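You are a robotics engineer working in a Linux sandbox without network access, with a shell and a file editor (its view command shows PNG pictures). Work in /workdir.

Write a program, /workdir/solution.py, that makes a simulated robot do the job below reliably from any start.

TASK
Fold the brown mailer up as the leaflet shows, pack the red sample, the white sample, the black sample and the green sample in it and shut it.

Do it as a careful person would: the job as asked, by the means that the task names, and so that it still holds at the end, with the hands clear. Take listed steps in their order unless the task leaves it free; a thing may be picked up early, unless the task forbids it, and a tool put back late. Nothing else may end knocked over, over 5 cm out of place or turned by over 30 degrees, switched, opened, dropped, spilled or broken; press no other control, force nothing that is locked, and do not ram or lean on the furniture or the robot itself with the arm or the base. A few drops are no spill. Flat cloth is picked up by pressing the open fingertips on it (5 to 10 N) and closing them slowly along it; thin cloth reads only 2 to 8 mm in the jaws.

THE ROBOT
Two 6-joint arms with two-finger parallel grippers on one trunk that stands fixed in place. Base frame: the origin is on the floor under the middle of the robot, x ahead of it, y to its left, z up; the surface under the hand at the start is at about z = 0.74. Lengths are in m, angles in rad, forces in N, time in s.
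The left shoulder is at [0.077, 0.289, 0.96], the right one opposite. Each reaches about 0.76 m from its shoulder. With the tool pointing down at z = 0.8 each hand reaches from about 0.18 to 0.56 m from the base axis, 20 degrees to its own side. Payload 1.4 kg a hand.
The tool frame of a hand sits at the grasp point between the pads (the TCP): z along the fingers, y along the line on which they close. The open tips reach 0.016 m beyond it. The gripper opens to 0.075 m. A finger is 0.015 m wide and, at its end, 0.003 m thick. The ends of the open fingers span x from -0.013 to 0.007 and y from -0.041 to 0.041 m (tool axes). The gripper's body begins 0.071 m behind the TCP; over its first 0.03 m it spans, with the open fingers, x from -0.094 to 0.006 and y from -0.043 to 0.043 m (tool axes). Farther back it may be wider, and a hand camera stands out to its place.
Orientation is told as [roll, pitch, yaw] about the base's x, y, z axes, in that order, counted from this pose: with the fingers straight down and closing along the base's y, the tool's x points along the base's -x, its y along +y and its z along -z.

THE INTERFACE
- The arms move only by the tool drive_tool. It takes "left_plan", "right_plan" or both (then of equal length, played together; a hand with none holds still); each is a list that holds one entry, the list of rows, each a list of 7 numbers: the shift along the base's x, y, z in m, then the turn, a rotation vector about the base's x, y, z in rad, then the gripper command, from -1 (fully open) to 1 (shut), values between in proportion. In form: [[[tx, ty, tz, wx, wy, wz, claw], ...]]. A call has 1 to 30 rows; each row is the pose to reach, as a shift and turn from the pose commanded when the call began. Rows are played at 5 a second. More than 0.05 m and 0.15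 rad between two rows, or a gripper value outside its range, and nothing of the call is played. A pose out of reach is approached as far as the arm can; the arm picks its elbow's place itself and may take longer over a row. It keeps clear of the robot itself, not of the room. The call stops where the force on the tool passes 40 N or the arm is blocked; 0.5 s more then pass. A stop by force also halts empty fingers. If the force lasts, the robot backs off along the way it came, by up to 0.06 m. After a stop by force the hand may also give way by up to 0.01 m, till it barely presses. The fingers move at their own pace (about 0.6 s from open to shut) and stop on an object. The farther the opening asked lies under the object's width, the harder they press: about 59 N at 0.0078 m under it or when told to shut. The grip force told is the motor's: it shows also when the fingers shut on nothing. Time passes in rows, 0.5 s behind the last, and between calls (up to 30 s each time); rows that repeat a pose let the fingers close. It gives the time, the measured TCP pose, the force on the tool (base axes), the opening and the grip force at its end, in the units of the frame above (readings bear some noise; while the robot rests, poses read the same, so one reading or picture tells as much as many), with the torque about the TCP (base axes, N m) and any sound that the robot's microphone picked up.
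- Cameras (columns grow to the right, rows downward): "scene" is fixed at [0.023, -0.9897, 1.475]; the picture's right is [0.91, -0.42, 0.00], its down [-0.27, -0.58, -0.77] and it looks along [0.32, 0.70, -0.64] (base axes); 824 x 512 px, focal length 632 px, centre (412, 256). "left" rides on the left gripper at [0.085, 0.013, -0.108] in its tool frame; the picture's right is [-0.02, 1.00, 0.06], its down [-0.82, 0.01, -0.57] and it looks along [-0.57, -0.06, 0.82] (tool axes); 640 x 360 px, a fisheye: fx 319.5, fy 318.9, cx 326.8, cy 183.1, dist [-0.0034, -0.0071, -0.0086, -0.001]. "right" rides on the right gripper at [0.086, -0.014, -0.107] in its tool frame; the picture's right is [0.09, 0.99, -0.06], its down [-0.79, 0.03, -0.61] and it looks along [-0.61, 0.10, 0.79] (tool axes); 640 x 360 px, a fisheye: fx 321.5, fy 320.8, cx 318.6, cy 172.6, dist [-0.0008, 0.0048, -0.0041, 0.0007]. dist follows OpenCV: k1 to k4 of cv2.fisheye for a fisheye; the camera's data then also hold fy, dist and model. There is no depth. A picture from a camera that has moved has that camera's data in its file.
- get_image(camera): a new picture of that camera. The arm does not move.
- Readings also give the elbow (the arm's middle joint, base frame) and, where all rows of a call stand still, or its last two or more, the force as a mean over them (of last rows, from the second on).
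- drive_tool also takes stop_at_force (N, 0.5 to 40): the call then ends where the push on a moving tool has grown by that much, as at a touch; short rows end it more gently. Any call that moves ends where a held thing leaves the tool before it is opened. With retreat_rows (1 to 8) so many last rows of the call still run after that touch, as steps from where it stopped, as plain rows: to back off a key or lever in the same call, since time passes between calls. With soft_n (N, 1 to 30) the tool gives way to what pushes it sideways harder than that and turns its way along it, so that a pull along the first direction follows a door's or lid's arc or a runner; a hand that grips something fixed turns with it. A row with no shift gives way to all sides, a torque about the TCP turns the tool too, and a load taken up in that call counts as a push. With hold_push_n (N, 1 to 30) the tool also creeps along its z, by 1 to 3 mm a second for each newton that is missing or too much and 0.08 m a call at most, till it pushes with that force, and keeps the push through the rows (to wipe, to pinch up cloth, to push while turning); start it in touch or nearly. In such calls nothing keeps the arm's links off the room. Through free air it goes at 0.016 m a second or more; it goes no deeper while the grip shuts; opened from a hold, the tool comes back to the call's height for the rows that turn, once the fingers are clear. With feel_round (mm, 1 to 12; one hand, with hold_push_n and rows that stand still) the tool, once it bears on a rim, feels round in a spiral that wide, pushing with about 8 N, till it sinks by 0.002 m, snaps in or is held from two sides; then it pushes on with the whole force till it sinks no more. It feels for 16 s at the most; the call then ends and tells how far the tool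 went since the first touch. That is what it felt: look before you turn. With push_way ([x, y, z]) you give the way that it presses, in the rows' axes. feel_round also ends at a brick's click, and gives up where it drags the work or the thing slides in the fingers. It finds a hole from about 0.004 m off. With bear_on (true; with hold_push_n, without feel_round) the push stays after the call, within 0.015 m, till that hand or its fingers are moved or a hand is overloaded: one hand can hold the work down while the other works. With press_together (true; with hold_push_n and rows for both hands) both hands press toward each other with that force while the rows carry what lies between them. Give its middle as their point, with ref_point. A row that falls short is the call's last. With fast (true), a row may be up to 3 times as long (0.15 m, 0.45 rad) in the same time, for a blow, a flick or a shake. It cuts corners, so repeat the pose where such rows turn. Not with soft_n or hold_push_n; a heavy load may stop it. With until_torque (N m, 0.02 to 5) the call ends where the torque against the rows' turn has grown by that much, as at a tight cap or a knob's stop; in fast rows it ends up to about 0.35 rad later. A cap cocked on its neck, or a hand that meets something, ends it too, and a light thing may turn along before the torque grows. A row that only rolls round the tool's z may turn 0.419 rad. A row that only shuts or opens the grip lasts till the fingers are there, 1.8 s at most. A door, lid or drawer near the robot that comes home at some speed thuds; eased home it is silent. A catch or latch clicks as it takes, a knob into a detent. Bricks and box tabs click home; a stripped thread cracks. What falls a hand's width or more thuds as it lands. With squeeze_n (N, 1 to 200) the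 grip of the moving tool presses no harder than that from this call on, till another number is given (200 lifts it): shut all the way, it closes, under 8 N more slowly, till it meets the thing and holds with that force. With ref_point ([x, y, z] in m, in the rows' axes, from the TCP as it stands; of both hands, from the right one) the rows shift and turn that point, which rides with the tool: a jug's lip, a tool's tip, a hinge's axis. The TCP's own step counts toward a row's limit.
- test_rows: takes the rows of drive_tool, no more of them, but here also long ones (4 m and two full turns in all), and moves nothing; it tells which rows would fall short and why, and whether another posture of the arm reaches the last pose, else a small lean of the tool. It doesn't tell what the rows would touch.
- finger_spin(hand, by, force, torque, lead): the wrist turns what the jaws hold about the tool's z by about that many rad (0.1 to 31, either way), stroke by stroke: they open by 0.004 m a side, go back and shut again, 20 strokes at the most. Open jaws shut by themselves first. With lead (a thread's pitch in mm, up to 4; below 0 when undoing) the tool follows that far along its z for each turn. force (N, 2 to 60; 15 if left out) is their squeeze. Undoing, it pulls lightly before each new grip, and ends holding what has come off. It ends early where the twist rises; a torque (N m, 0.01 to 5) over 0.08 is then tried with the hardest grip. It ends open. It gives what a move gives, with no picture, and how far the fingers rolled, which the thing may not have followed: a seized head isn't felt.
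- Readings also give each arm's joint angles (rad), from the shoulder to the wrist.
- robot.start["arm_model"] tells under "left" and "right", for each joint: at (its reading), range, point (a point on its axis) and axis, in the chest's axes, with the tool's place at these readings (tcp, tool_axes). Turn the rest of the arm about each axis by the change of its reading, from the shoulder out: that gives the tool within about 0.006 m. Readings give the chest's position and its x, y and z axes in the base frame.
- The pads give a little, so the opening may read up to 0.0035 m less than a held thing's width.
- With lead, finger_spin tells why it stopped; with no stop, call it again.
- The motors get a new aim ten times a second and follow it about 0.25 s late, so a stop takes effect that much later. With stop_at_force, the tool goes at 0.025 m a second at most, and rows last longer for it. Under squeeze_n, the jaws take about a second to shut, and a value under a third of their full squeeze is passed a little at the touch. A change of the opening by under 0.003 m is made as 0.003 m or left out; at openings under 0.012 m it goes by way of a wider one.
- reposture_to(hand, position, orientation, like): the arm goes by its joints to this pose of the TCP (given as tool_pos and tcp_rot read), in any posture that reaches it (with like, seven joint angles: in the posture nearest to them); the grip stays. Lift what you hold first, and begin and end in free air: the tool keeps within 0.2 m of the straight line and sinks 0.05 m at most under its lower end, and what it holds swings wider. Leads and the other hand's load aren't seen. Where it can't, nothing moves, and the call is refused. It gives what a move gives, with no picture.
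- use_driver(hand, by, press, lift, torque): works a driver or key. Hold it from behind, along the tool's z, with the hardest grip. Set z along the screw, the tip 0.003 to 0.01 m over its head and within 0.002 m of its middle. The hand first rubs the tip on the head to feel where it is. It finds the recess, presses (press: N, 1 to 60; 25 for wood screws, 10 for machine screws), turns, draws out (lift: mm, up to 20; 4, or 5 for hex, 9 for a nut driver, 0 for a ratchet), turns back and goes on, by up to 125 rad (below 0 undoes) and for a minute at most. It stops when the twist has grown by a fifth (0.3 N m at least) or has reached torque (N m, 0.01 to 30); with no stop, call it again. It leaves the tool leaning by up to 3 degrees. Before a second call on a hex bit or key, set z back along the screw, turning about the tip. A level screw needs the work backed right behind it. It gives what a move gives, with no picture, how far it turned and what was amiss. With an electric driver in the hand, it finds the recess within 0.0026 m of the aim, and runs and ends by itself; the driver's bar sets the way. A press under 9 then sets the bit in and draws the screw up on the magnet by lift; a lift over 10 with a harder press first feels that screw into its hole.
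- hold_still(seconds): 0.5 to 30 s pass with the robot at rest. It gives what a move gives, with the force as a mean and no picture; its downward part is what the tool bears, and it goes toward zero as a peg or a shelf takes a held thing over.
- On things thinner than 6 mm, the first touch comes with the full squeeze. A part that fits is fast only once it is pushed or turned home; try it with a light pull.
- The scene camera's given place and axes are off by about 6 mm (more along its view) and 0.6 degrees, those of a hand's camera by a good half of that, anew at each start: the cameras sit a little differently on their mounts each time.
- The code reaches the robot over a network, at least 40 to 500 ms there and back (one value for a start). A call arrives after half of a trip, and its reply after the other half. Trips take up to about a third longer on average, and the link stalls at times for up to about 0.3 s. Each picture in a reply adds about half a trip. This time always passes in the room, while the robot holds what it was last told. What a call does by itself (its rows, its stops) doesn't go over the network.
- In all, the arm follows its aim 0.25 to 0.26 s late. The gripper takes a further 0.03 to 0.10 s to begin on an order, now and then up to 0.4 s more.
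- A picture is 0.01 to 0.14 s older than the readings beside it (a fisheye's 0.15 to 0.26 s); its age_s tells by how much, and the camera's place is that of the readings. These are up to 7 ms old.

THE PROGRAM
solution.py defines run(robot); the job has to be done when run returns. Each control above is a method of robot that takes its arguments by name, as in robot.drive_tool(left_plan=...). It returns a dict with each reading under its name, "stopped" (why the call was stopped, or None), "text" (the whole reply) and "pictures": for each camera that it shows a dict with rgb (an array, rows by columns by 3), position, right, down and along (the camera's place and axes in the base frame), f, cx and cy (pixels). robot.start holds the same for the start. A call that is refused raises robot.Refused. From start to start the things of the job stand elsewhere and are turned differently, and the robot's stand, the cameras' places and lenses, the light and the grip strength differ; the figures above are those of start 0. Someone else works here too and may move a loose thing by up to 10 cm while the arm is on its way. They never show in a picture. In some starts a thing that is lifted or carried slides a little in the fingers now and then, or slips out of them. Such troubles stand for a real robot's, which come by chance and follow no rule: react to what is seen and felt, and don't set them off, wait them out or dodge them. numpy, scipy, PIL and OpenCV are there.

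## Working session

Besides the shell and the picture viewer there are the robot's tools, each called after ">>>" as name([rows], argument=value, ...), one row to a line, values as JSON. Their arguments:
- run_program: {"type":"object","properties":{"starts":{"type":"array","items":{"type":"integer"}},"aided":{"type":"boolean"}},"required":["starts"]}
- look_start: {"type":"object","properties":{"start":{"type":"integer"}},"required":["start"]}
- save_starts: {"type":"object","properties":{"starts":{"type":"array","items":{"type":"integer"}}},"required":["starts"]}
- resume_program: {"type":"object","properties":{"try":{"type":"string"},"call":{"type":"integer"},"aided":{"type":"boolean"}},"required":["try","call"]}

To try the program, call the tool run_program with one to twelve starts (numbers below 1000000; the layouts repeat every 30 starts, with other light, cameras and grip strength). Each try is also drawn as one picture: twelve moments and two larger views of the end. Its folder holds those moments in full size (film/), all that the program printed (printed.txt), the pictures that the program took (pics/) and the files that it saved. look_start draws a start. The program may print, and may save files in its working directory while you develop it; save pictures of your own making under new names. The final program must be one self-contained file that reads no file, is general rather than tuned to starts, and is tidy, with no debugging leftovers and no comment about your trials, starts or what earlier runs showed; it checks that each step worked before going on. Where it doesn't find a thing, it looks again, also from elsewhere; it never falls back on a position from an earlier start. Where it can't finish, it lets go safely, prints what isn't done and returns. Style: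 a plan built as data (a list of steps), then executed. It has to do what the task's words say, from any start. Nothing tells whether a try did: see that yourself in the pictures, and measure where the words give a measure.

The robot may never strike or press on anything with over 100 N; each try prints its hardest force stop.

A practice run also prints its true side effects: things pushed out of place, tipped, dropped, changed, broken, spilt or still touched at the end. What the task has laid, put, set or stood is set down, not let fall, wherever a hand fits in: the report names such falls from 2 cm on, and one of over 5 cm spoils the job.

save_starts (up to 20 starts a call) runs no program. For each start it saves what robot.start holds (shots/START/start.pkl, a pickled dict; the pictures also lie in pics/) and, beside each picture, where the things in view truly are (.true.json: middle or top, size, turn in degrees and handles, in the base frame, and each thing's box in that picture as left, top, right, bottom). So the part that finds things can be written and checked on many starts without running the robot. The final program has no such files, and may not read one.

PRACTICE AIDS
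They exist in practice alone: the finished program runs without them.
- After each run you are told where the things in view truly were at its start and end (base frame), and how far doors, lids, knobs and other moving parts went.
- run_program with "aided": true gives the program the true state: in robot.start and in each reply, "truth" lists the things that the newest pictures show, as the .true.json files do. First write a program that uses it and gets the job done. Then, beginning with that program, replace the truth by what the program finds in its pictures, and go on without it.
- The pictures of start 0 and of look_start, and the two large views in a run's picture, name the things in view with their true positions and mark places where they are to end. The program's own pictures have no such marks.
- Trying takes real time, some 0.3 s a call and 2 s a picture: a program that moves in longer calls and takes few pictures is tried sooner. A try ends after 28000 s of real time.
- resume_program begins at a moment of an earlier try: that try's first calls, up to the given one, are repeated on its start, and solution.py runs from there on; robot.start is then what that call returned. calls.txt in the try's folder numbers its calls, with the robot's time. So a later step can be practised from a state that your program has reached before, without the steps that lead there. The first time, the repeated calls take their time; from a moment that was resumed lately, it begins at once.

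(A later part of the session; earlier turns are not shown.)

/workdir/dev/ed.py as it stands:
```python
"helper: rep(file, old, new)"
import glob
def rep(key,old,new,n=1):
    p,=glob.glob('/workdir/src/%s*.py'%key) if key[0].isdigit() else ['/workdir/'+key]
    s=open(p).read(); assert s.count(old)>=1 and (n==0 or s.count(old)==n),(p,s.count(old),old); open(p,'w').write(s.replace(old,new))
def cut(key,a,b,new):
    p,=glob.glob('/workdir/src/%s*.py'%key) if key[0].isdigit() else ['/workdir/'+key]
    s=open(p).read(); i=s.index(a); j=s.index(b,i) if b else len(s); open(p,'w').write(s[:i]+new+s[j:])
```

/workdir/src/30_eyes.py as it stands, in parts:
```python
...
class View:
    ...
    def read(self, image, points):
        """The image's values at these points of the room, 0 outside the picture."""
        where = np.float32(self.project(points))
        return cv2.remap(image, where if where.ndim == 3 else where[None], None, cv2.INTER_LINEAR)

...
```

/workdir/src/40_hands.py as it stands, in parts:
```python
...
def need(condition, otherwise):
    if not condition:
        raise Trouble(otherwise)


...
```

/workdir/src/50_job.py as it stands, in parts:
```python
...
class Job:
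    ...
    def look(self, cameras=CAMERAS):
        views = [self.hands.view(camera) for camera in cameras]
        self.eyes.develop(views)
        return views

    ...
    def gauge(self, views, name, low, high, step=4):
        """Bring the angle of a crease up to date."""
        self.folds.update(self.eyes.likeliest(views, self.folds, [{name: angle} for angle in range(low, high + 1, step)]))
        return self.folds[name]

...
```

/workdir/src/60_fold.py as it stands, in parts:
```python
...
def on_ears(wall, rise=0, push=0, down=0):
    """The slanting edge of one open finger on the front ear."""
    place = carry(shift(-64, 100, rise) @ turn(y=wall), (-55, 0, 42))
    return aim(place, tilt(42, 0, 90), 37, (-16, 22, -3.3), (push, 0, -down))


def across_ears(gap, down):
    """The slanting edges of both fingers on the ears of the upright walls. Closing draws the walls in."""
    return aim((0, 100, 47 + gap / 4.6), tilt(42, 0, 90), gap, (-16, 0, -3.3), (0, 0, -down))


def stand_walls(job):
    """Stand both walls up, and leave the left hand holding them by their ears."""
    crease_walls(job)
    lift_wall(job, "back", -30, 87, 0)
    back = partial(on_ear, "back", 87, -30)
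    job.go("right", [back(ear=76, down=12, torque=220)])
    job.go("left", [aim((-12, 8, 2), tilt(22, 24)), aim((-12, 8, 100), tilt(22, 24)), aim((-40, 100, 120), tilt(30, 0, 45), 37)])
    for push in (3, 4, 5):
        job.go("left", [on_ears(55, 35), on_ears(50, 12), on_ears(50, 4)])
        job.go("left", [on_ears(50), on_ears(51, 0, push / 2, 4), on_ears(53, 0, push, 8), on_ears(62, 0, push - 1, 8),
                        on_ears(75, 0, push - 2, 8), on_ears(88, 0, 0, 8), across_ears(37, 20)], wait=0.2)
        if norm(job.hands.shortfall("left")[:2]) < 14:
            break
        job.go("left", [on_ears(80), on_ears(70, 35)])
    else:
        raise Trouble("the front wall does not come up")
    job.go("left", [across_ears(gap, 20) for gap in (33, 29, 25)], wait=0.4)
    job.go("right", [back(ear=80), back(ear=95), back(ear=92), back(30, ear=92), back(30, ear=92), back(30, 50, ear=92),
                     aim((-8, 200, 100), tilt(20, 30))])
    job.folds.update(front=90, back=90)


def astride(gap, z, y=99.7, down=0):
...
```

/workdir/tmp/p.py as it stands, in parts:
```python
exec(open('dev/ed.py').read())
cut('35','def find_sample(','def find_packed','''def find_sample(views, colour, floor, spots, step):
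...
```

>>> resume_program(try="071_start15", call=109, aided=true)

```text
start 15: the program ran to its end; ended at 384 s after 57 calls; force stops 0; side effects: none; picture: runs/072_start15/film.png
truly, at the start (base frame, m): brown mailer middle [0.282, -0.006, 0.75], turned -98.0 degrees; red sample middle [0.395, -0.234, 0.757], turned 172.0 degrees; brown mailer inside top [0.286, -0.006, 0.751], turned -98.0 degrees; white sample middle [0.403, -0.384, 0.757], turned -145.0 degrees; black sample middle [0.498, 0.257, 0.757], turned -149.0 degrees; green sample middle [0.252, 0.331, 0.757], turned 80.0 degrees; brown mailer right back ear middle [0.358, -0.146, 0.75], turned to 0.0 degrees (shut 90.0, open 0.0); brown mailer right outer wall middle [0.264, -0.139, 0.75], turned to 0.0 degrees (shut 90.0, open 0.0); brown mailer left outer wall middle [0.301, 0.128, 0.75], turned to 0.0 degrees (shut 90.0, open 0.0); brown mailer right wall top middle [0.26, -0.174, 0.75], turned to 0.0 degrees (shut 90.0, open 0.0); brown mailer left wall top middle [0.305, 0.163, 0.75], turned to 0.0 degrees (shut 90.0, open 0.0); brown mailer right inner wall middle [0.255, -0.208, 0.75], turned to 0.0 degrees (shut 90.0, open 0.0); brown mailer left back ear middle [0.393, 0.109, 0.75], turned to 0.0 degrees (shut 90.0, open 0.0); brown mailer left inner wall middle [0.31, 0.197, 0.75], turned to 0.0 degrees (shut 90.0, open 0.0); brown mailer left front ear middle [0.206, 0.134, 0.75], turned to -0.0 degrees (shut 90.0, open 0.0); brown mailer back wall middle [0.377, -0.019, 0.75], turned to -0.0 degrees (shut 90.0, open 0.0)
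truly, at the end (base frame, m): brown mailer middle [0.379, -0.003, 0.75], turned -90.0 degrees; red sample middle [0.279, -0.374, 0.757], turned 92.0 degrees; brown mailer inside top [0.383, -0.003, 0.751], turned -90.0 degrees; white sample middle [0.403, -0.384, 0.757], turned -145.0 degrees; black sample middle [0.498, 0.257, 0.757], turned -149.0 degrees; green sample middle [0.252, 0.331, 0.757], turned 80.0 degrees; brown mailer right wall top middle [0.379, -0.104, 0.812], turned to 94.0 degrees (shut 90.0, open 0.0); brown mailer left wall top middle [0.38, 0.097, 0.812], turned to 93.7 degrees (shut 90.0, open 0.0); brown mailer right lid wing middle [0.446, -0.119, 0.876], turned to -1.4 degrees (shut 90.0, open 0.0); brown mailer left lid wing middle [0.447, 0.112, 0.876], turned to -1.4 degrees (shut 90.0, open 0.0); brown mailer right outer wall middle [0.379, -0.107, 0.781], turned to 89.6 degrees (shut 90.0, open 0.0); brown mailer left outer wall middle [0.38, 0.1, 0.781], turned to 89.6 degrees (shut 90.0, open 0.0); brown mailer right inner wall middle [0.379, -0.1, 0.781], turned to 85.3 degrees (shut 90.0, open 0.0); brown mailer left inner wall middle [0.38, 0.093, 0.781], turned to 85.7 degrees (shut 90.0, open 0.0); brown mailer tuck flap middle [0.449, -0.004, 0.965], turned to -0.0 degrees (shut 90.0, open 0.0); brown mailer lid middle [0.446, -0.004, 0.875], turned to -1.4 degrees (shut 90.0, open 0.0)
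truly, parts that move: brown mailer right back ear turns from 90 (shut) to 0 (open) degrees: 0 at the start, 0 to 90.1 on the way, 89.5 at the end; brown mailer right outer wall turns from 90 (shut) to 0 (open) degrees: 0 at the start, 0 to 90.4 on the way, 89.6 at the end; brown mailer left outer wall turns from 90 (shut) to 0 (open) degrees: 0 at the start, 0 to 90.4 on the way, 89.6 at the end; brown mailer right wall top turns from 90 (shut) to 0 (open) degrees: 0 at the start, 0 to 94.9 on the way, 94 at the end; brown mailer left wall top turns from 90 (shut) to 0 (open) degrees: 0 at the start, 0 to 98.1 on the way, 93.7 at the end; brown mailer right inner wall turns from 90 (shut) to 0 (open) degrees: 0 at the start, 0 to 107.7 on the way, 85.3 at the end; brown mailer left back ear turns from 90 (shut) to 0 (open) degrees: 0 at the start, 0 to 93.1 on the way, 89.6 at the end; brown mailer left inner wall turns from 90 (shut) to 0 (open) degrees: 0 at the start, 0 to 112.2 on the way, 85.7 at the end
The mailer is folded, packed and shut.
```

```bash
cd /workdir && dev/o; dev/tr 072 128 165 | cut -c1-110
```

```text
16:29
== 072_start15
!! The mailer is folded, packed and shut.
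#166 383s 11 lock the left side | [379  -5   0 753] err[ 0.1 -2.1 -0.1  2.6] lO90 lT94 lI86

128 crease_wa R 79,-101,66 g30  | rbe87 B20
129 lift_wall R 89,-100,40 g2  |
130 lift_wall R 42,-108,36 g2  | rbe76 B73
131 crease_wa R 70,-102,72 g30 F4,3,-1  | rbe87 B32
132 lift_wall R 77,-101,44 g2  |
133 lift_wall L -15,11,0 g0 F-2,2,20 R 33,-109,31 g2 F2,0,4  | rbe76 B84
134 stand_wal L -15,11,0 g0 F-2,-1,16 R 30,-109,26 g2 F-4,-2,12  |
135 stand_wal L -41,102,121 g36  |
136 stand_wal L -46,72,72 g37  |
137 stand_wal L -2,77,53 g36 F-2,0,21 R 30,-110,26 g2 F-2,0,9  | lfe87
138 stand_wal L -1,75,50 g24 F-2,0,21  |
139 stand_wal R -8,-201,101 g0  | lbe92 B88 F85
140 roll_side L -1,75,50 g24 F1,0,20 R -8,-92,66 g72  | rT72 rI19 rO90 rfe90 rbe90
141 roll_side R -8,-88,10 g34  | rI62 rT93
142 roll_side R -6,-100,12 g8  | rI108 rT72 lfe90
143 roll_side R -12,-104,-4 g9 F-2,4,23 heard: click, click | rI99 rT81
144 roll_side R -9,-98,85 g30  |
145 press_sid R -11,-74,62 g58 F3,0,11  |
146 press_sid R -15,-76,56 g58 F0,4,21  | rT93 rI86
147 lock_firs L -21,182,120 g0 R -15,-76,55 g58 F0,1,20  |
148 visit R -9,-72,122 g58  |
149 visit L -71,125,170 g75 R -71,-125,170 g73  |
153 press_sid R -10,-74,61 g59 F1,0,12  |
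154 press_sid R -14,-76,55 g59 F-1,2,22  |
155 roll_side L -8,91,67 g72  | lT70 lI21 lO90
156 roll_side L -8,88,9 g34  | lI58 lT98
157 roll_side L -7,100,10 g8  | M(379,-3,750,0,0) lI112 lT68
158 roll_side L -12,102,-3 g9 F-3,-3,25 heard: click, click | lI99 lT82
159 roll_side L -8,98,85 g30  |
160 press_sid L -12,72,63 g58 F0,1,12  |
161 press_sid L -16,76,58 g58 F0,0,24  | lT95 lI86
162 visit L -10,72,123 g58 R -10,-73,122 g59  |
163 visit L -71,125,170 g73 R -71,-124,170 g74  |
```

```bash
cd /workdir && cat dev/peek.py | head -20; python - <<'E'
exec(open('dev/ed.py').read())
rep('60','on_ears(75, 0, push - 2, 8), on_ears(88, 0, 0, 8), across_ears(37, 20)], wait=0.2)','on_ears(75, 0, push - 2, 9), on_ears(86, 0, 0, 12), on_ears(90, 0, 0, 17)], wait=0.4)')
rep('60','for gap in (33, 29, 25)], wait=0.4)','for gap in (37, 33, 29)], wait=0.4)')
rep('60','''    job.folds.update(front=90, back=90)
''','''    job.folds.update(front=90, back=90)
    need(job.gauge(job.look(["right", "scene"]), "back", 30, 90, 10) > 75, "the back wall has sprung back")
''')
E
dev/build from=071_start15:109 last=10
```

```text
def _after_move(hands, out, paths, speed=150, *a, **k):
    if speed < 210: hands.robot.get_image(camera="scene")
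_wrap(Hands, "move", _after_move)
resume runs/071_start15 109 step 10
```

>>> resume_program(try="071_start15", call=109, aided=true)

```text
start 15: the program ran to its end; ended at 347 s after 45 calls; force stops 0; side effects: none; picture: runs/073_start15/film.png
truly, at the start (base frame, m): brown mailer middle [0.282, -0.006, 0.75], turned -98.0 degrees; red sample middle [0.395, -0.234, 0.757], turned 172.0 degrees; brown mailer inside top [0.286, -0.006, 0.751], turned -98.0 degrees; white sample middle [0.403, -0.384, 0.757], turned -145.0 degrees; black sample middle [0.498, 0.257, 0.757], turned -149.0 degrees; green sample middle [0.252, 0.331, 0.757], turned 80.0 degrees; brown mailer right back ear middle [0.358, -0.146, 0.75], turned to 0.0 degrees (shut 90.0, open 0.0); brown mailer right outer wall middle [0.264, -0.139, 0.75], turned to 0.0 degrees (shut 90.0, open 0.0); brown mailer left outer wall middle [0.301, 0.128, 0.75], turned to 0.0 degrees (shut 90.0, open 0.0); brown mailer right wall top middle [0.26, -0.174, 0.75], turned to 0.0 degrees (shut 90.0, open 0.0); brown mailer left wall top middle [0.305, 0.163, 0.75], turned to 0.0 degrees (shut 90.0, open 0.0); brown mailer right inner wall middle [0.255, -0.208, 0.75], turned to 0.0 degrees (shut 90.0, open 0.0); brown mailer left back ear middle [0.393, 0.109, 0.75], turned to 0.0 degrees (shut 90.0, open 0.0); brown mailer left inner wall middle [0.31, 0.197, 0.75], turned to 0.0 degrees (shut 90.0, open 0.0); brown mailer left front ear middle [0.206, 0.134, 0.75], turned to -0.0 degrees (shut 90.0, open 0.0); brown mailer back wall middle [0.377, -0.019, 0.75], turned to -0.0 degrees (shut 90.0, open 0.0)
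truly, at the end (base frame, m): brown mailer middle [0.379, -0.001, 0.75], turned -90.0 degrees; red sample middle [0.279, -0.374, 0.757], turned 92.0 degrees; brown mailer inside top [0.383, -0.001, 0.751], turned -90.0 degrees; white sample middle [0.403, -0.384, 0.757], turned -145.0 degrees; black sample middle [0.498, 0.257, 0.757], turned -149.0 degrees; green sample middle [0.252, 0.331, 0.757], turned 80.0 degrees; brown mailer right wall top middle [0.379, -0.101, 0.812], turned to 94.9 degrees (shut 90.0, open 0.0); brown mailer left lid wing middle [0.453, 0.114, 0.876], turned to 0.0 degrees (shut 90.0, open 0.0); brown mailer right lid wing middle [0.453, -0.117, 0.876], turned to -1.4 degrees (shut 90.0, open 0.0); brown mailer left front ear middle [0.342, 0.099, 0.782], turned to 89.9 degrees (shut 90.0, open 0.0); brown mailer right front ear middle [0.341, -0.101, 0.782], turned to 89.5 degrees (shut 90.0, open 0.0); brown mailer right outer wall middle [0.379, -0.104, 0.781], turned to 89.6 degrees (shut 90.0, open 0.0); brown mailer right inner wall middle [0.379, -0.098, 0.781], turned to 85.4 degrees (shut 90.0, open 0.0); brown mailer left back ear middle [0.417, 0.099, 0.782], turned to 89.7 degrees (shut 90.0, open 0.0); brown mailer front wall middle [0.313, -0.001, 0.781], turned to 86.1 degrees (shut 90.0, open 0.0); brown mailer tuck flap middle [0.46, -0.001, 0.965], turned to 0.0 degrees (shut 90.0, open 0.0)
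truly, parts that move: brown mailer right back ear turns from 90 (shut) to 0 (open) degrees: 0 at the start, 0 to 90 on the way, 89.5 at the end; brown mailer right outer wall turns from 90 (shut) to 0 (open) degrees: 0 at the start, 0 to 90.4 on the way, 89.6 at the end; brown mailer left outer wall turns from 90 (shut) to 0 (open) degrees: 0 at the start, 0 to 0.5 on the way, 0.5 at the end; brown mailer right wall top turns from 90 (shut) to 0 (open) degrees: 0 at the start, 0 to 98.7 on the way, 94.9 at the end; brown mailer left wall top turns from 90 (shut) to 0 (open) degrees: 0 at the start, 0 to 16 on the way, 15.9 at the end; brown mailer right inner wall turns from 90 (shut) to 0 (open) degrees: 0 at the start, 0 to 110.9 on the way, 85.4 at the end; brown mailer left back ear turns from 90 (shut) to 0 (open) degrees: 0 at the start, 0 to 92.7 on the way, 89.7 at the end; brown mailer left inner wall turns from 90 (shut) to 0 (open) degrees: 0 at the start, 0 to 6.3 on the way, 6.3 at the end
The mailer is folded, packed and shut.
```

```bash
cd /workdir && dev/o; dev/tr 073 135 146 | cut -c1-110; dev/tr 071_start20 156 178 | cut -c1-150; dev/tr 071_start5 174 186 | cut -c1-150
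```

```text
16:33
== 073_start15
!! The mailer is folded, packed and shut.
#154 346s 10 stand the walls up and l | [379  -3   0 753] err[-0.  -1.6  0.   2.6] F86 lfe90 lbe90 rfe90 rbe90 rO90 rT95 rI85

135 stand_wal L -40,102,122 g36 R 30,-110,26 g2 F-4,0,11  |
136 stand_wal L -45,73,72 g36  |
137 stand_wal L -1,77,53 g35 F-2,-1,17  |
138 stand_wal L -2,76,51 g29 F-2,0,20  |
139 stand_wal R -8,-200,101 g0  | F87
142 roll_side R -8,-91,68 g73  | rT70 rI20 rO90 rfe90 rbe90
143 roll_side R -9,-89,9 g33  | rI58 rT99
144 roll_side R -6,-99,11 g8  | M(380,0,750,0,0) rI111 rT69 lbe93
145 roll_side R -11,-102,-4 g10 F-3,4,23 heard: click, click | rI99 rT81
146 roll_side R -9,-98,84 g30  |

156 roll_side R -17,-104,-3 g9 F-2,2,24  |
157 roll_side R -9,-95,8 g22  | rI108 rT60
158 roll_side R -7,-102,111 g74  | rI69 rT38 rO52 rbe88
159 let_go L 1,67,69 g65  | lfe97 lbe99 F68
160 let_go L -2,147,135 g65  | rI66 lfe86 lbe89
161 let_go R -57,-100,207 g74  |
162 visit L -135,274,195 g74  | F49
163 visit R -131,-267,196 g74  |
164 visit L -70,124,169 g74 R -70,-123,172 g74  |
168 visit  |
169 crease_wa L -17,11,1 g0 F0,1,17 R -90,-121,109 g30  | B41
170 lift_wall R -83,-105,43 g2 F-1,-1,5  | M(394,-6,732,2,0) rfe88 rO40 rT42 B37
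171 lift_wall L -5,0,7 g0 R -81,-120,77 g0 stopped in row 9 (right hand): the held thing left the tool; the comma | M(401,-9,732,7,0) rfe75 rI70 rT38 
172 start_afr  |
173 start_afr R -82,-120,79 g0  |
174 lift_wall L -10,11,1 g0 F-1,1,15 R -73,-126,71 g0 F-7,-6,12  | M(402,-7,732,7,0) rfe70 rO30
175 crease_wa R -71,-100,68 g30  | rfe91 F41 rO47
176 lift_wall R -67,-112,37 g3 F0,-3,5  | rfe87 rI67
177 lift_wall L -2,12,1 g0 F1,0,12 R -44,-123,46 g8 F-4,-4,10  | M(416,-2,732,14,0) rfe58 F45 rI84 rO0 rT43
178 lift_wall  |

174 let_go R -61,-100,208 g75  |
175 visit L -135,268,180 g75  | F49
176 visit R -127,-268,178 g75  |
177 visit L -71,123,170 g75 R -69,-125,168 g75  |
181 visit  |
182 crease_wa L -18,11,1 g0 F-1,1,17 R -90,-122,109 g30  | B41
183 lift_wall R 51,-126,44 g8  | M(390,0,748,-1,0) rI93 rO0 B37 rfe78
184 let_go L -14,-2,10 g30 R 50,-132,45 g38  | M(392,2,748,-1,0) rI78 rO10
185 let_go L -59,51,112 g30  |
186 let_go R 21,-121,148 g38  | rI72
```

```bash
cd /workdir && ls && wc -l src/*.py && cat tmp/p1.py && cat dev/load.py && cat dev/build && cat dev/o
```

```text
dev
pics
runs
shots
solution.py
src
start0
tmp
  102 src/00_head.py
   85 src/10_arm.py
   73 src/20_mailer.py
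  287 src/30_eyes.py
  149 src/35_table.py
  167 src/40_hands.py
  157 src/50_job.py
  176 src/55_carry.py
  118 src/57_slide.py
  257 src/60_fold.py
  133 src/70_lid.py
   44 src/80_plan.py
 1748 total
exec(open('/workdir/dev/load.py').read())
for d,idx,c in (('070_start24',13,'white'),('070_start24',14,'black'),('070_start4',14,'black')):
    S=pickle.load(open('runs/%s/states.pkl'%d,'rb')); n=min(k for k in S if S[k][0]==idx); j=jobat(d,n)
    def move_sample(job,colour,*ch):
        t=time.time(); g,tg=plan_carry(job,colour,ch); print(d,job.eyes.spot,job.samples[colour],g,tg,round(time.time()-t,1)); job.samples[colour]=tg+(0,0,wrap(g.twist,90))
    try: lay_ready(j,c,SIDE[j.nearer_hand(j.samples[c])])
    except Trouble as t: print(t)
import sys,glob,pickle,time,os
os.chdir('/workdir')
for f in sorted(glob.glob('/workdir/src/[0-9]*.py')): exec(compile(open(f).read(),f,'exec'))
np.set_printoptions(precision=1,suppress=True,linewidth=200)
def readpose(d,h):
    r,p,y=np.degrees(d[h+'_tcp_rot']); return shift(*np.multiply(d[h+'_tool_pos'],1000))@turn(z=y)@turn(y=p)@turn(x=r)@DOWN
def oldviews(path):
    L=pickle.load(open(path+'/log.pkl','rb')); V=[]; T={}
    for d in L:
        for t in d.get('truth',[]): T[t['name']]=t
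        if d['tag']=='pic':
            for c,p in d['pictures'].items(): V.append(View(c,p,{h:joints_for(h,readpose(d,h))[0] for h in SIDE},{h:d[h+'_opening']*1000 for h in SIDE}))
    return V,T
def sheet(ims,cols,w,path='tmp/a.png'):
    ims=[cv2.resize(np.uint8(np.clip(i,0,255)),(w,int(w*ims[0].shape[0]/ims[0].shape[1])),interpolation=cv2.INTER_AREA) for i in ims]; ims+=[ims[0]*0]*(-len(ims)%cols)
    cv2.imwrite(path,np.vstack([np.hstack(ims[i:i+cols]) for i in range(0,len(ims),cols)])[...,::-1])
SURV=(1,2,4,7,9,12,15,16,19,20,24,25)
def surveyed(s):
    V,T=oldviews(f'runs/049_start{s}'); e=Eyes(); e.state,e.doubt,sl=pickle.load(open(f'tmp/s{s}.pkl','rb'))
    for v,x in zip(V,sl): v.slack=x
    e.develop(V); return V,T,e
def getlog(d):
    if '_' not in d: d,=[os.path.basename(x) for x in glob.glob('runs/%s_*'%d)]
    return pickle.load(open('runs/%s/log.pkl'%d,'rb'))
def eyes_at(e):
    y=Eyes(); y.state=e['state'].copy(); y.white=dict(e['white']); return y
def jts(e): return {h:joints_for(h,readpose(e,h))[0] for h in SIDE}
def viewat(L,n,y=None):
    e=[x for x in L if x['n']==n][0]; r=[x for x in L if x['n']<=n and 'left_tool_pos' in x][-1]; (c,p),=e['pictures'].items()
    v=View(c,{**p,'rgb':cv2.imdecode(p['rgb'],1)},jts(r),{h:r[h+'_opening']*1000 for h in SIDE})
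    if y is not False: (y or eyes_at(e)).develop([v])
    return v
def truthat(L,n):
    T={}
    for e in L:
        if e['n']<=n:
            for t in e.get('truth',[]): T[t['name']]=t
    return T
def jobat(d,n):
    if '_' not in d: d,=[os.path.basename(x) for x in glob.glob('runs/%s_*'%d)]
    dd,e,h,t=pickle.loads(pickle.load(open('runs/%s/states.pkl'%d,'rb'))[n][1]); j=Job.__new__(Job); vars(j).update(dd); j.eyes=Eyes(); vars(j.eyes).update(e)
    j.hands=Hands.__new__(Hands); h['aims']={k:Aim(*v) for k,v in h['aims'].items()}; vars(j.hands).update(h); j.hands.eyes=j.eyes
    if t: j.table=Table.__new__(Table); vars(j.table).update(t); j.table.distances=np.float64(j.table.distances)
    return j
#!/usr/bin/env python
"build [final] [last=N] [first=N] [from=RUNDIR:CALL] [extra.py ...]"
import sys,glob,pickle,zlib,base64,os
os.chdir('/workdir'); A=dict(a.split('=') for a in sys.argv[1:] if '=' in a)
s=''.join(open(f).read() for f in sorted(glob.glob('src/[0-9]*.py')))
if 'final' not in sys.argv:
    blob,first,n=None,0,0
    if 'from' in A:
        d,n=A['from'].split(':'); n=int(n); d,=glob.glob('runs/%s*'%d) if '_' not in d else ['runs/'+d]; first,b=pickle.load(open(d+'/states.pkl','rb'))[n]; blob=base64.b64encode(zlib.compress(b)).decode(); print('resume',d,n,'step',first)
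    s+='\n_BLOB,_FIRST,_LAST,_N0=%r,%d,%s,%d\n'%(blob,int(A.get('first',first)),int(A['last'])+1 if 'last' in A else None,n)+open('dev/hook.py').read()+''.join(open(a).read() for a in sys.argv[1:] if a.endswith('.py'))
compile(s,'solution.py','exec'); open('solution.py','w').write(s)
#!/bin/bash
# dev/o [run] [all]: anomalies in out.txt of a run (all its starts)
cd /workdir; r=${1:-$(ls -d runs/*/ | sort | tail -1 | sed 's,runs/,,; s,_.*,,')}; date +%H:%M
for d in $(ls -dv runs/${r}_*); do echo "== ${d#runs/}"; if [ -n "$2" ]; then cat $d/out.txt; else grep -v "heard: click, click\|gauge .* top\|^real\|Not done" $d/out.txt | awk '/^#/{if(f)print substr($0,1,30); f=0; l=$0; next}{print; f=1} END{print l}' | cut -c1-150; fi; done
```

```bash
cd /workdir && cat src/55_carry.py src/57_slide.py
```

```text
# ---------------------------------------------------------------- carrying samples

SQUEEZE, HOVER, MARGINS = 15, 55, (0, -4, -8)
Grip = namedtuple("Grip", "hand twist lean ahead", defaults=[0])
SLOTS = [(x, side * 42, lean, ahead) for x, lean, ahead in ((29, 38, -8), (-21, 22, 0)) for side in (1, -1)]
DOORSTEPS = ((0, 215), (0, 185), (30, 200), (-30, 200), (0, 245))


def on_sample(job, spot, grip, rise=0, gap=WIDEST, press=0):
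    frame = shift(*spot[:2], job.eyes.table) @ turn(z=spot[2] + grip.twist)
    return placed(frame, aim((grip.ahead, 0, 6 + rise), tilt(0, grip.lean), gap, force=(0, 0, -press)))


def closely(path):
    """The aims of a path, with more between them."""
    yield path[0]
    for first, second in zip(path, path[1:]):
        count = int(strides(first.pose, second.pose, 22, 7)) + 1
        yield from (blend(first, second, (part + 1) / count) for part in range(count))


def clearance(job, hand, things, path):
    """About how many mm the arm has to spare along a path; things is a tree of points to keep off."""
    least = np.inf
    for goal in closely(path):
        balls = arm_balls(hand, goal.pose, goal.gap)
        middles, radii = balls[:, :3], balls[:, 3]
        height = middles[:, 2] - radii - job.eyes.table
        clutter = np.maximum(job.table.room(middles) - radii - 10 + height / 7, height - 275) / 2
        least = min(least, 3 * (job.eyes.joints(hand, goal.pose)[1] - 2), before_trunk(balls) - 5, clutter.min(),
                    height[radii > 12].min() - 8, (things.query(middles)[0] - radii - height / 25).min() - 2)
        if least < min(MARGINS):
            break
    return least


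def plan_carry(job, colour, choices):
    """A grip on the sample and a spot to which it can be carried, from the first list of spots that has one."""
    spot = job.samples[colour]
    others = [place for name, place in job.samples.items() if name != colour]
    card = carry(job.eyes.mailer(), card_points(job.folds, 8))
    things = cKDTree(np.vstack([card[card[:, 2] > job.eyes.table + 5], np.zeros((1, 3)),
                                *(sample_points(place, job.eyes.table + SAMPLE[2])[0] for place in others)]))
    hand = job.nearer_hand(spot)
    room_for = partial(clearance, job, hand, things)
    options = []
    for twist, cost in ((0, 0), (90, 15), (14, 20), (-14, 20), (27, 35), (-27, 35)):
        for grip in (Grip(hand, twist + half, lean) for half in (0, 180) for lean in (0, 15, -15, 30, -28, 42)):
            room = room_for([on_sample(job, spot, grip)])
            if room > min(MARGINS):
                room = min(room, room_for(way_to(job, spot, grip)))
                awkward = cost + abs(grip.lean) / 2 + abs(wrap(spot[2] + grip.twist)) / 15
                options.append((awkward - min(room, 25), room, grip))
    for targets, margin, (_, room, grip) in product(choices, MARGINS, sorted(options)):
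        for target in targets if room > margin else ():
            if (room_for([on_sample(job, target, grip)]) > margin + 8 and room_for(way_to(job, target, grip)) > margin
                    and room_for(skim(job, spot, target, grip)) > margin):
                return grip, target
    raise Trouble(f"no way to take the {colour} sample")


def way_to(job, spot, grip):
    """From the hand's home to where it hovers over a spot and sees it, coming down only at the end."""
    hover = on_sample(job, spot, grip._replace(ahead=grip.ahead - max(grip.lean, 0) / 2), HOVER)
    home = placed(np.eye(4), HOME, SIDE[grip.hand])
    return [home, *job.hands.swing(grip.hand, hover._replace(pose=shift(-10, 0, 45) @ hover.pose), home), hover]


def skim(job, start, end, grip):
    """The way of a held sample from one spot to another, level and low over the table."""
    start, end = (on_sample(job, spot, grip, 28, 0) for spot in (start, end))
    return [goal._replace(pose=shift(z=end.pose[2, 3] - goal.pose[2, 3]) @ goal.pose)
            for goal in [start] + job.hands.swing(grip.hand, end, start)]


def take(job, colour, grip):
    """Go to the sample, look at it closely and grip it. Returns the spot where it lies."""
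    before = job.samples[colour]
    way = way_to(job, before, grip)
    job.visit(HOME, np.eye(4))
    job.hands.move({grip.hand: way}, 200, 0.2)
    job.spy_closely(grip.hand, colour, before)
    if colour not in job.samples or any(abs(job.samples[colour] - before) > 15):
        job.hands.move({grip.hand: way[::-1]}, 200)
        raise Trouble(f"the {colour} sample is not where it was seen")
    spot = job.samples.pop(colour)
    job.hands.move({grip.hand: [on_sample(job, spot, grip, rise) for rise in (30, 18, 9, 3, 0)]}, wait=0.2)
    job.hands.move({grip.hand: [on_sample(job, spot, grip, gap=0)]}, wait=0.8, squeeze=SQUEEZE)
    still_held(job, colour, grip)
    return spot


def still_held(job, colour, grip):
    width = SAMPLE[0 if grip.twist % 180 == 90 else 1]
    need(abs(job.hands.gap(grip.hand) - width) < 6, f"the {colour} sample is not in the fingers")


def put(job, spot, grip, height, gap, way_out):
    """Set the held sample down, open to the gap, rise and go on along the way out."""
    at = partial(on_sample, job, spot, grip)
    job.hands.move({grip.hand: [at(height + 8, 0), at(height + 3, 0), at(height, 0, 1.5)]}, 80, 0.2)
    job.hands.move({grip.hand: [at(height, gap)] * 4 + [at(height + 20, gap), at(height + 35, gap)]}, 80)
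    job.hands.move({grip.hand: way_out}, squeeze=FULL_SQUEEZE)


def move_sample(job, colour, *choices):
    """Carry a sample to a spot that can be reached, from the first list of spots that has one."""
    grip, target = plan_carry(job, colour, choices)
    spot = take(job, colour, grip)
    job.hands.move({grip.hand: skim(job, spot, target, grip)})
    still_held(job, colour, grip)
    way = way_to(job, target, grip)[::-1]
    put(job, target, grip, 0, WIDEST, way[:1] * 2)
    seen = job.spy_closely(grip.hand, colour, target + (0, 0, wrap(grip.twist, 90)))
    job.hands.move({grip.hand: way}, 200)
    need(seen, f"the {colour} sample is not where it was put")


def in_room(spot, x, y, yaw):
    """A spot given in the frame of another spot, in the room."""
    return np.r_[lay_out(spot, [(x, y, 0)])[0, 0, :2], spot[2] + yaw]


def lay_ready(job, colour, side):
    """Bring the sample to lie square beside the box, by way of a slanting spot if the wrist needs that."""
    doorsteps = np.array([in_room(job.eyes.spot, x, side * y, yaw) for x, y in DOORSTEPS for yaw in (90, 270)])

    def lies_at(spot, reach):
        off = job.samples[colour] - spot
        return norm(off[:2]) < reach and abs(wrap(off[2], 180)) < 12

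    for _ in range(4):
        if any(lies_at(spot, 15) for spot in doorsteps):
            return
        slanting = [spot + (0, side * out, yaw) for out in (30, 80) for yaw in (45, 135, 90) for spot in doorsteps]
        move_sample(job, colour, doorsteps, [spot for spot in slanting if not lies_at(spot, 80)])
    raise Trouble(f"the {colour} sample does not lie ready")


def pack(job, colour):
    """Take the sample by its ends and set it into a free corner of the box."""
    berth_box(job, 2)
    take_stock(job)
    hand = job.nearer_hand(job.samples[colour])
    lay_ready(job, colour, SIDE[hand])
    job.inspect()
    need(at_berth(job, 3), "the box has been pushed aside")
    in_box = partial(in_room, job.eyes.spot)
    taken = np.array([(0, 0, 0), *job.packed.values()])

    def worth(slot):
        return min(norm((taken - in_box(*slot[:2], 0))[:, :2], axis=1).min(), 42), slot[1] * SIDE[hand]

    x, y, lean, ahead = max(SLOTS, key=worth)
    slot, grip = in_box(x, y, 90), Grip(hand, -90, lean, ahead)
    job.samples[colour][2] = slot[2] + wrap(job.samples[colour][2] - slot[2], 180)
    spot = take(job, colour, grip)
    for *stations, speed in (((spot, 25), (in_box(x - 15, SIDE[hand] * 200, 90), 82), 150),
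                             ((in_box(x - 10, y, 90), 82), (slot, 45), 120)):
        job.hands.move({hand: [on_sample(job, place, grip, rise, 0) for place, rise in stations]}, speed)
        still_held(job, colour, grip)
    put(job, slot, grip, CARD, 69, [on_sample(job, in_box(x - 15, y, 90), grip, 110, 69)])
    if job.upturned[colour]:
        job.packed[colour] = slot  # brown on brown it can't be seen, but the fingers have felt it all the way


def is_packed(job, colour):
    views = job.inspect()
    spots = np.array([in_room(job.eyes.spot, *spot) for spot in grid(range(-42, 43, 12), range(-72, 73, 12), range(0, 180, 30))])
    spot, match = find_packed(views[:2], colour, job.eyes.table + CARD, spots)
    if match > 0.3:
        job.packed[colour] = spot
        job.samples.pop(colour, None)
    return colour in job.packed


# ---------------------------------------------------------------- sliding the blank to where both hands reach it

BEST_SPOT = np.array([390, 0, 0])
RIM = np.vstack([edge[0][::3] for edge in EDGES.values()])
WRISTS = grid((-20, 25, 70, 115), (-335, -290, -245, 245, 290, 335), [0])
FINGERS = np.vstack([grid(range(-135, 330, 15), range(-180, 181, 15), [0]), grid(range(-45, 20, 15), range(-315, 316, 15), [0]),
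                     grid(range(-30, 50, 15), range(-255, 256, 15), [0])])
FRONT_EARS, EAR_ROOM = grid([-90], (-166, 166), [0]), 282
HUB = 70


def glide(start, end, shares):
    """Spots of the blank on its way between two spots, as it turns about its hub."""
    start, end = (in_room(spot, HUB, 0, 0) for spot in (start, end))
    return np.array([in_room(start + (end - start) * share, -HUB, 0, 0) for share in shares])


def spots_along(route):
    return np.vstack([glide(a, b, np.linspace(0, 1, 2 + int(norm((b - a) * (1, 1, 4)) / 15))) for a, b in zip(route, route[1:])])


def plan_route(job):
    """Choose where to fold the blank, the way to slide it there, and a berth for the box."""
    table, start = job.table, job.eyes.spot

    def pinch(spots, points, wanted):
        return np.maximum(wanted - table.room(lay_out(spots, points)), 0).max(1)

    spots = BEST_SPOT + grid(np.arange(-24, 25, 4), np.arange(-72, 73, 6), np.arange(-6, 7, 2))
    overhang = np.maximum(18 - table.inset(lay_out(spots, FRONT_EARS)).min(1), 0)
    awkward = (((spots - BEST_SPOT) / (5, 12, 1.5)) ** 2).sum(1) + pinch(spots, WRISTS, 30)
    cramped = np.maximum(EAR_ROOM + 6 - lay_out(spots, FRONT_EARS)[..., 0].min(1), 0)
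    job.berth = BEST_SPOT + np.clip(spots[awkward.argmin()] - BEST_SPOT, (-10, -24, -2), (2, 24, 2))
    crowded = 2 * pinch(spots, RIM, 22) + 10 * (table.room(lay_out(spots, RIM)) < 5).sum(1)
    end = spots[np.argmin(awkward + overhang + 30 * cramped + crowded)]
    routes = [[start, end]]
    for x, y in grid(np.arange(360, 500, 20), np.arange(-80, 161, 20)):
        routes.append([start, *(in_room((x, y, yaw), -HUB, 0, 0) for yaw in (start[2], end[2])), end])

    def cost(route):
        way = spots_along(route)
        return len(way) + 5 * len(route) + 3 * pinch(way, RIM, 30).max() + max(120 - lay_out(way, RIM)[..., 0].min(), 0)

    job.route = min(routes, key=cost)


def make_room(job):
    """Move aside each sample that the blank or the folding hands would meet."""
    take_stock(job)
    plan_route(job)
    swept = cKDTree(np.vstack([*lay_out(spots_along(job.route), np.vstack([RIM, card_points({}, 20)]))])[:, :2])
    worked = cKDTree(lay_out(job.route[-1], FINGERS)[0, :, :2])

    def leeway(points):
        return np.minimum(swept.query(points[:, :2])[0] - 25, worked.query(points[:, :2])[0] - 20)

    for colour in sorted(job.samples, key=lambda name: -abs(job.samples[name][1])):
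        spot = job.samples[colour]
        if leeway(sample_points(spot)[0]).min() < 0:
            side = SIDE[job.nearer_hand(spot)]
            places = grid(np.arange(250, 580, 15), side * np.arange(150, 520, 15))
            others = cKDTree([place[:2] for name, place in job.samples.items() if name != colour])
            room = np.min([leeway(places) - 35, job.table.inset(places) - 42, job.table.room(places) - 60,
                           others.query(places)[0] - 85], 0)
            costs = norm(places - spot[:2], axis=1) / 2 + norm(places - (400, side * 300), axis=1) - 3 * np.minimum(room, 25)
            best = places[room > 0][costs[room > 0].argsort()[:60:3]]
            move_sample(job, colour, [np.r_[place, spot[2] + yaw] for place in best for yaw in (0, 40, -40, 80, -80)])


def drag(job, start, end):
    """Press both fingertips on the card and take it from one spot to the other."""
    flat = card_points(job.folds, 12)
    flat = flat[flat[:, 2] < 1]
    tree = cKDTree(flat)
    flat = flat[tree.query_ball_point(flat, 46, return_length=True) >= 43]
    tracks = lay_out(glide(start, end, np.linspace(0, 1, 7)), flat + (0, 0, job.eyes.table + CARD))
    downs, pulls, ups = {}, {}, {}
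    for hand, side in SIDE.items():
        costs = norm((tracks[..., :2] - (380, side * 115)) * (1, 1.5), axis=-1) + 5 * np.maximum(50 - job.table.inset(tracks), 0)
        track = tracks[:, costs.max(0).argmin()]
        lean = tilt(side * 22, 8)
        downs[hand] = [aim(track[0] + (0, 0, z), lean, force=(0, 0, -push)) for z, push in ((60, 0), (8, 0), (2, 0), (0, 8))]
        pulls[hand] = [aim(b, lean, force=5 * (b - a) / (norm(b - a) + 0.1) - (0, 0, 8)) for a, b in zip(track, track[1:])]
        ups[hand] = [aim(track[-1] + (0, 0, z), lean) for z in (0, 10, 70)]
    job.hands.move(downs)
    job.hands.move(pulls, 60, 0.2)
    job.hands.move(ups)


def slide_blank(job):
    while len(job.route) > 1:
        goal = job.route[1]
        for drags in range(12):
            start = job.eyes.spot
            off = in_room(goal, HUB, 0, 0) - in_room(start, HUB, 0, 0)
            leeway = 3 if len(job.route) > 2 else max(1, drags / 4)
            cramped = len(job.route) == 2 and lay_out(start, FRONT_EARS)[..., 0].min() < EAR_ROOM
            if all(abs(off) < leeway * np.array([6, 9, 3])) and not cramped:
                break
            end = glide(start, goal, [min(1, 130 / norm(off * (1, 1, 3.5)))])[0]
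            drag(job, start, end)
            job.eyes.state[Eyes.SPOT] = end
            job.visit(SURVEY[1], np.eye(4))
            job.locate(job.look())
        else:
            raise Trouble("the blank does not follow the fingers")
        del job.route[0]


def calibrate(job):
    """Learn the arms' errors anew, in attitudes like those of the folding."""
    views = []
    for goal in CLOSE_UPS + [LOOKOUT]:
        job.visit(goal)
        views += job.look(SIDE)
    need(job.eyes.fit(views, job.folds, learn=True) > 0.6, "the blank is not where it was")
```

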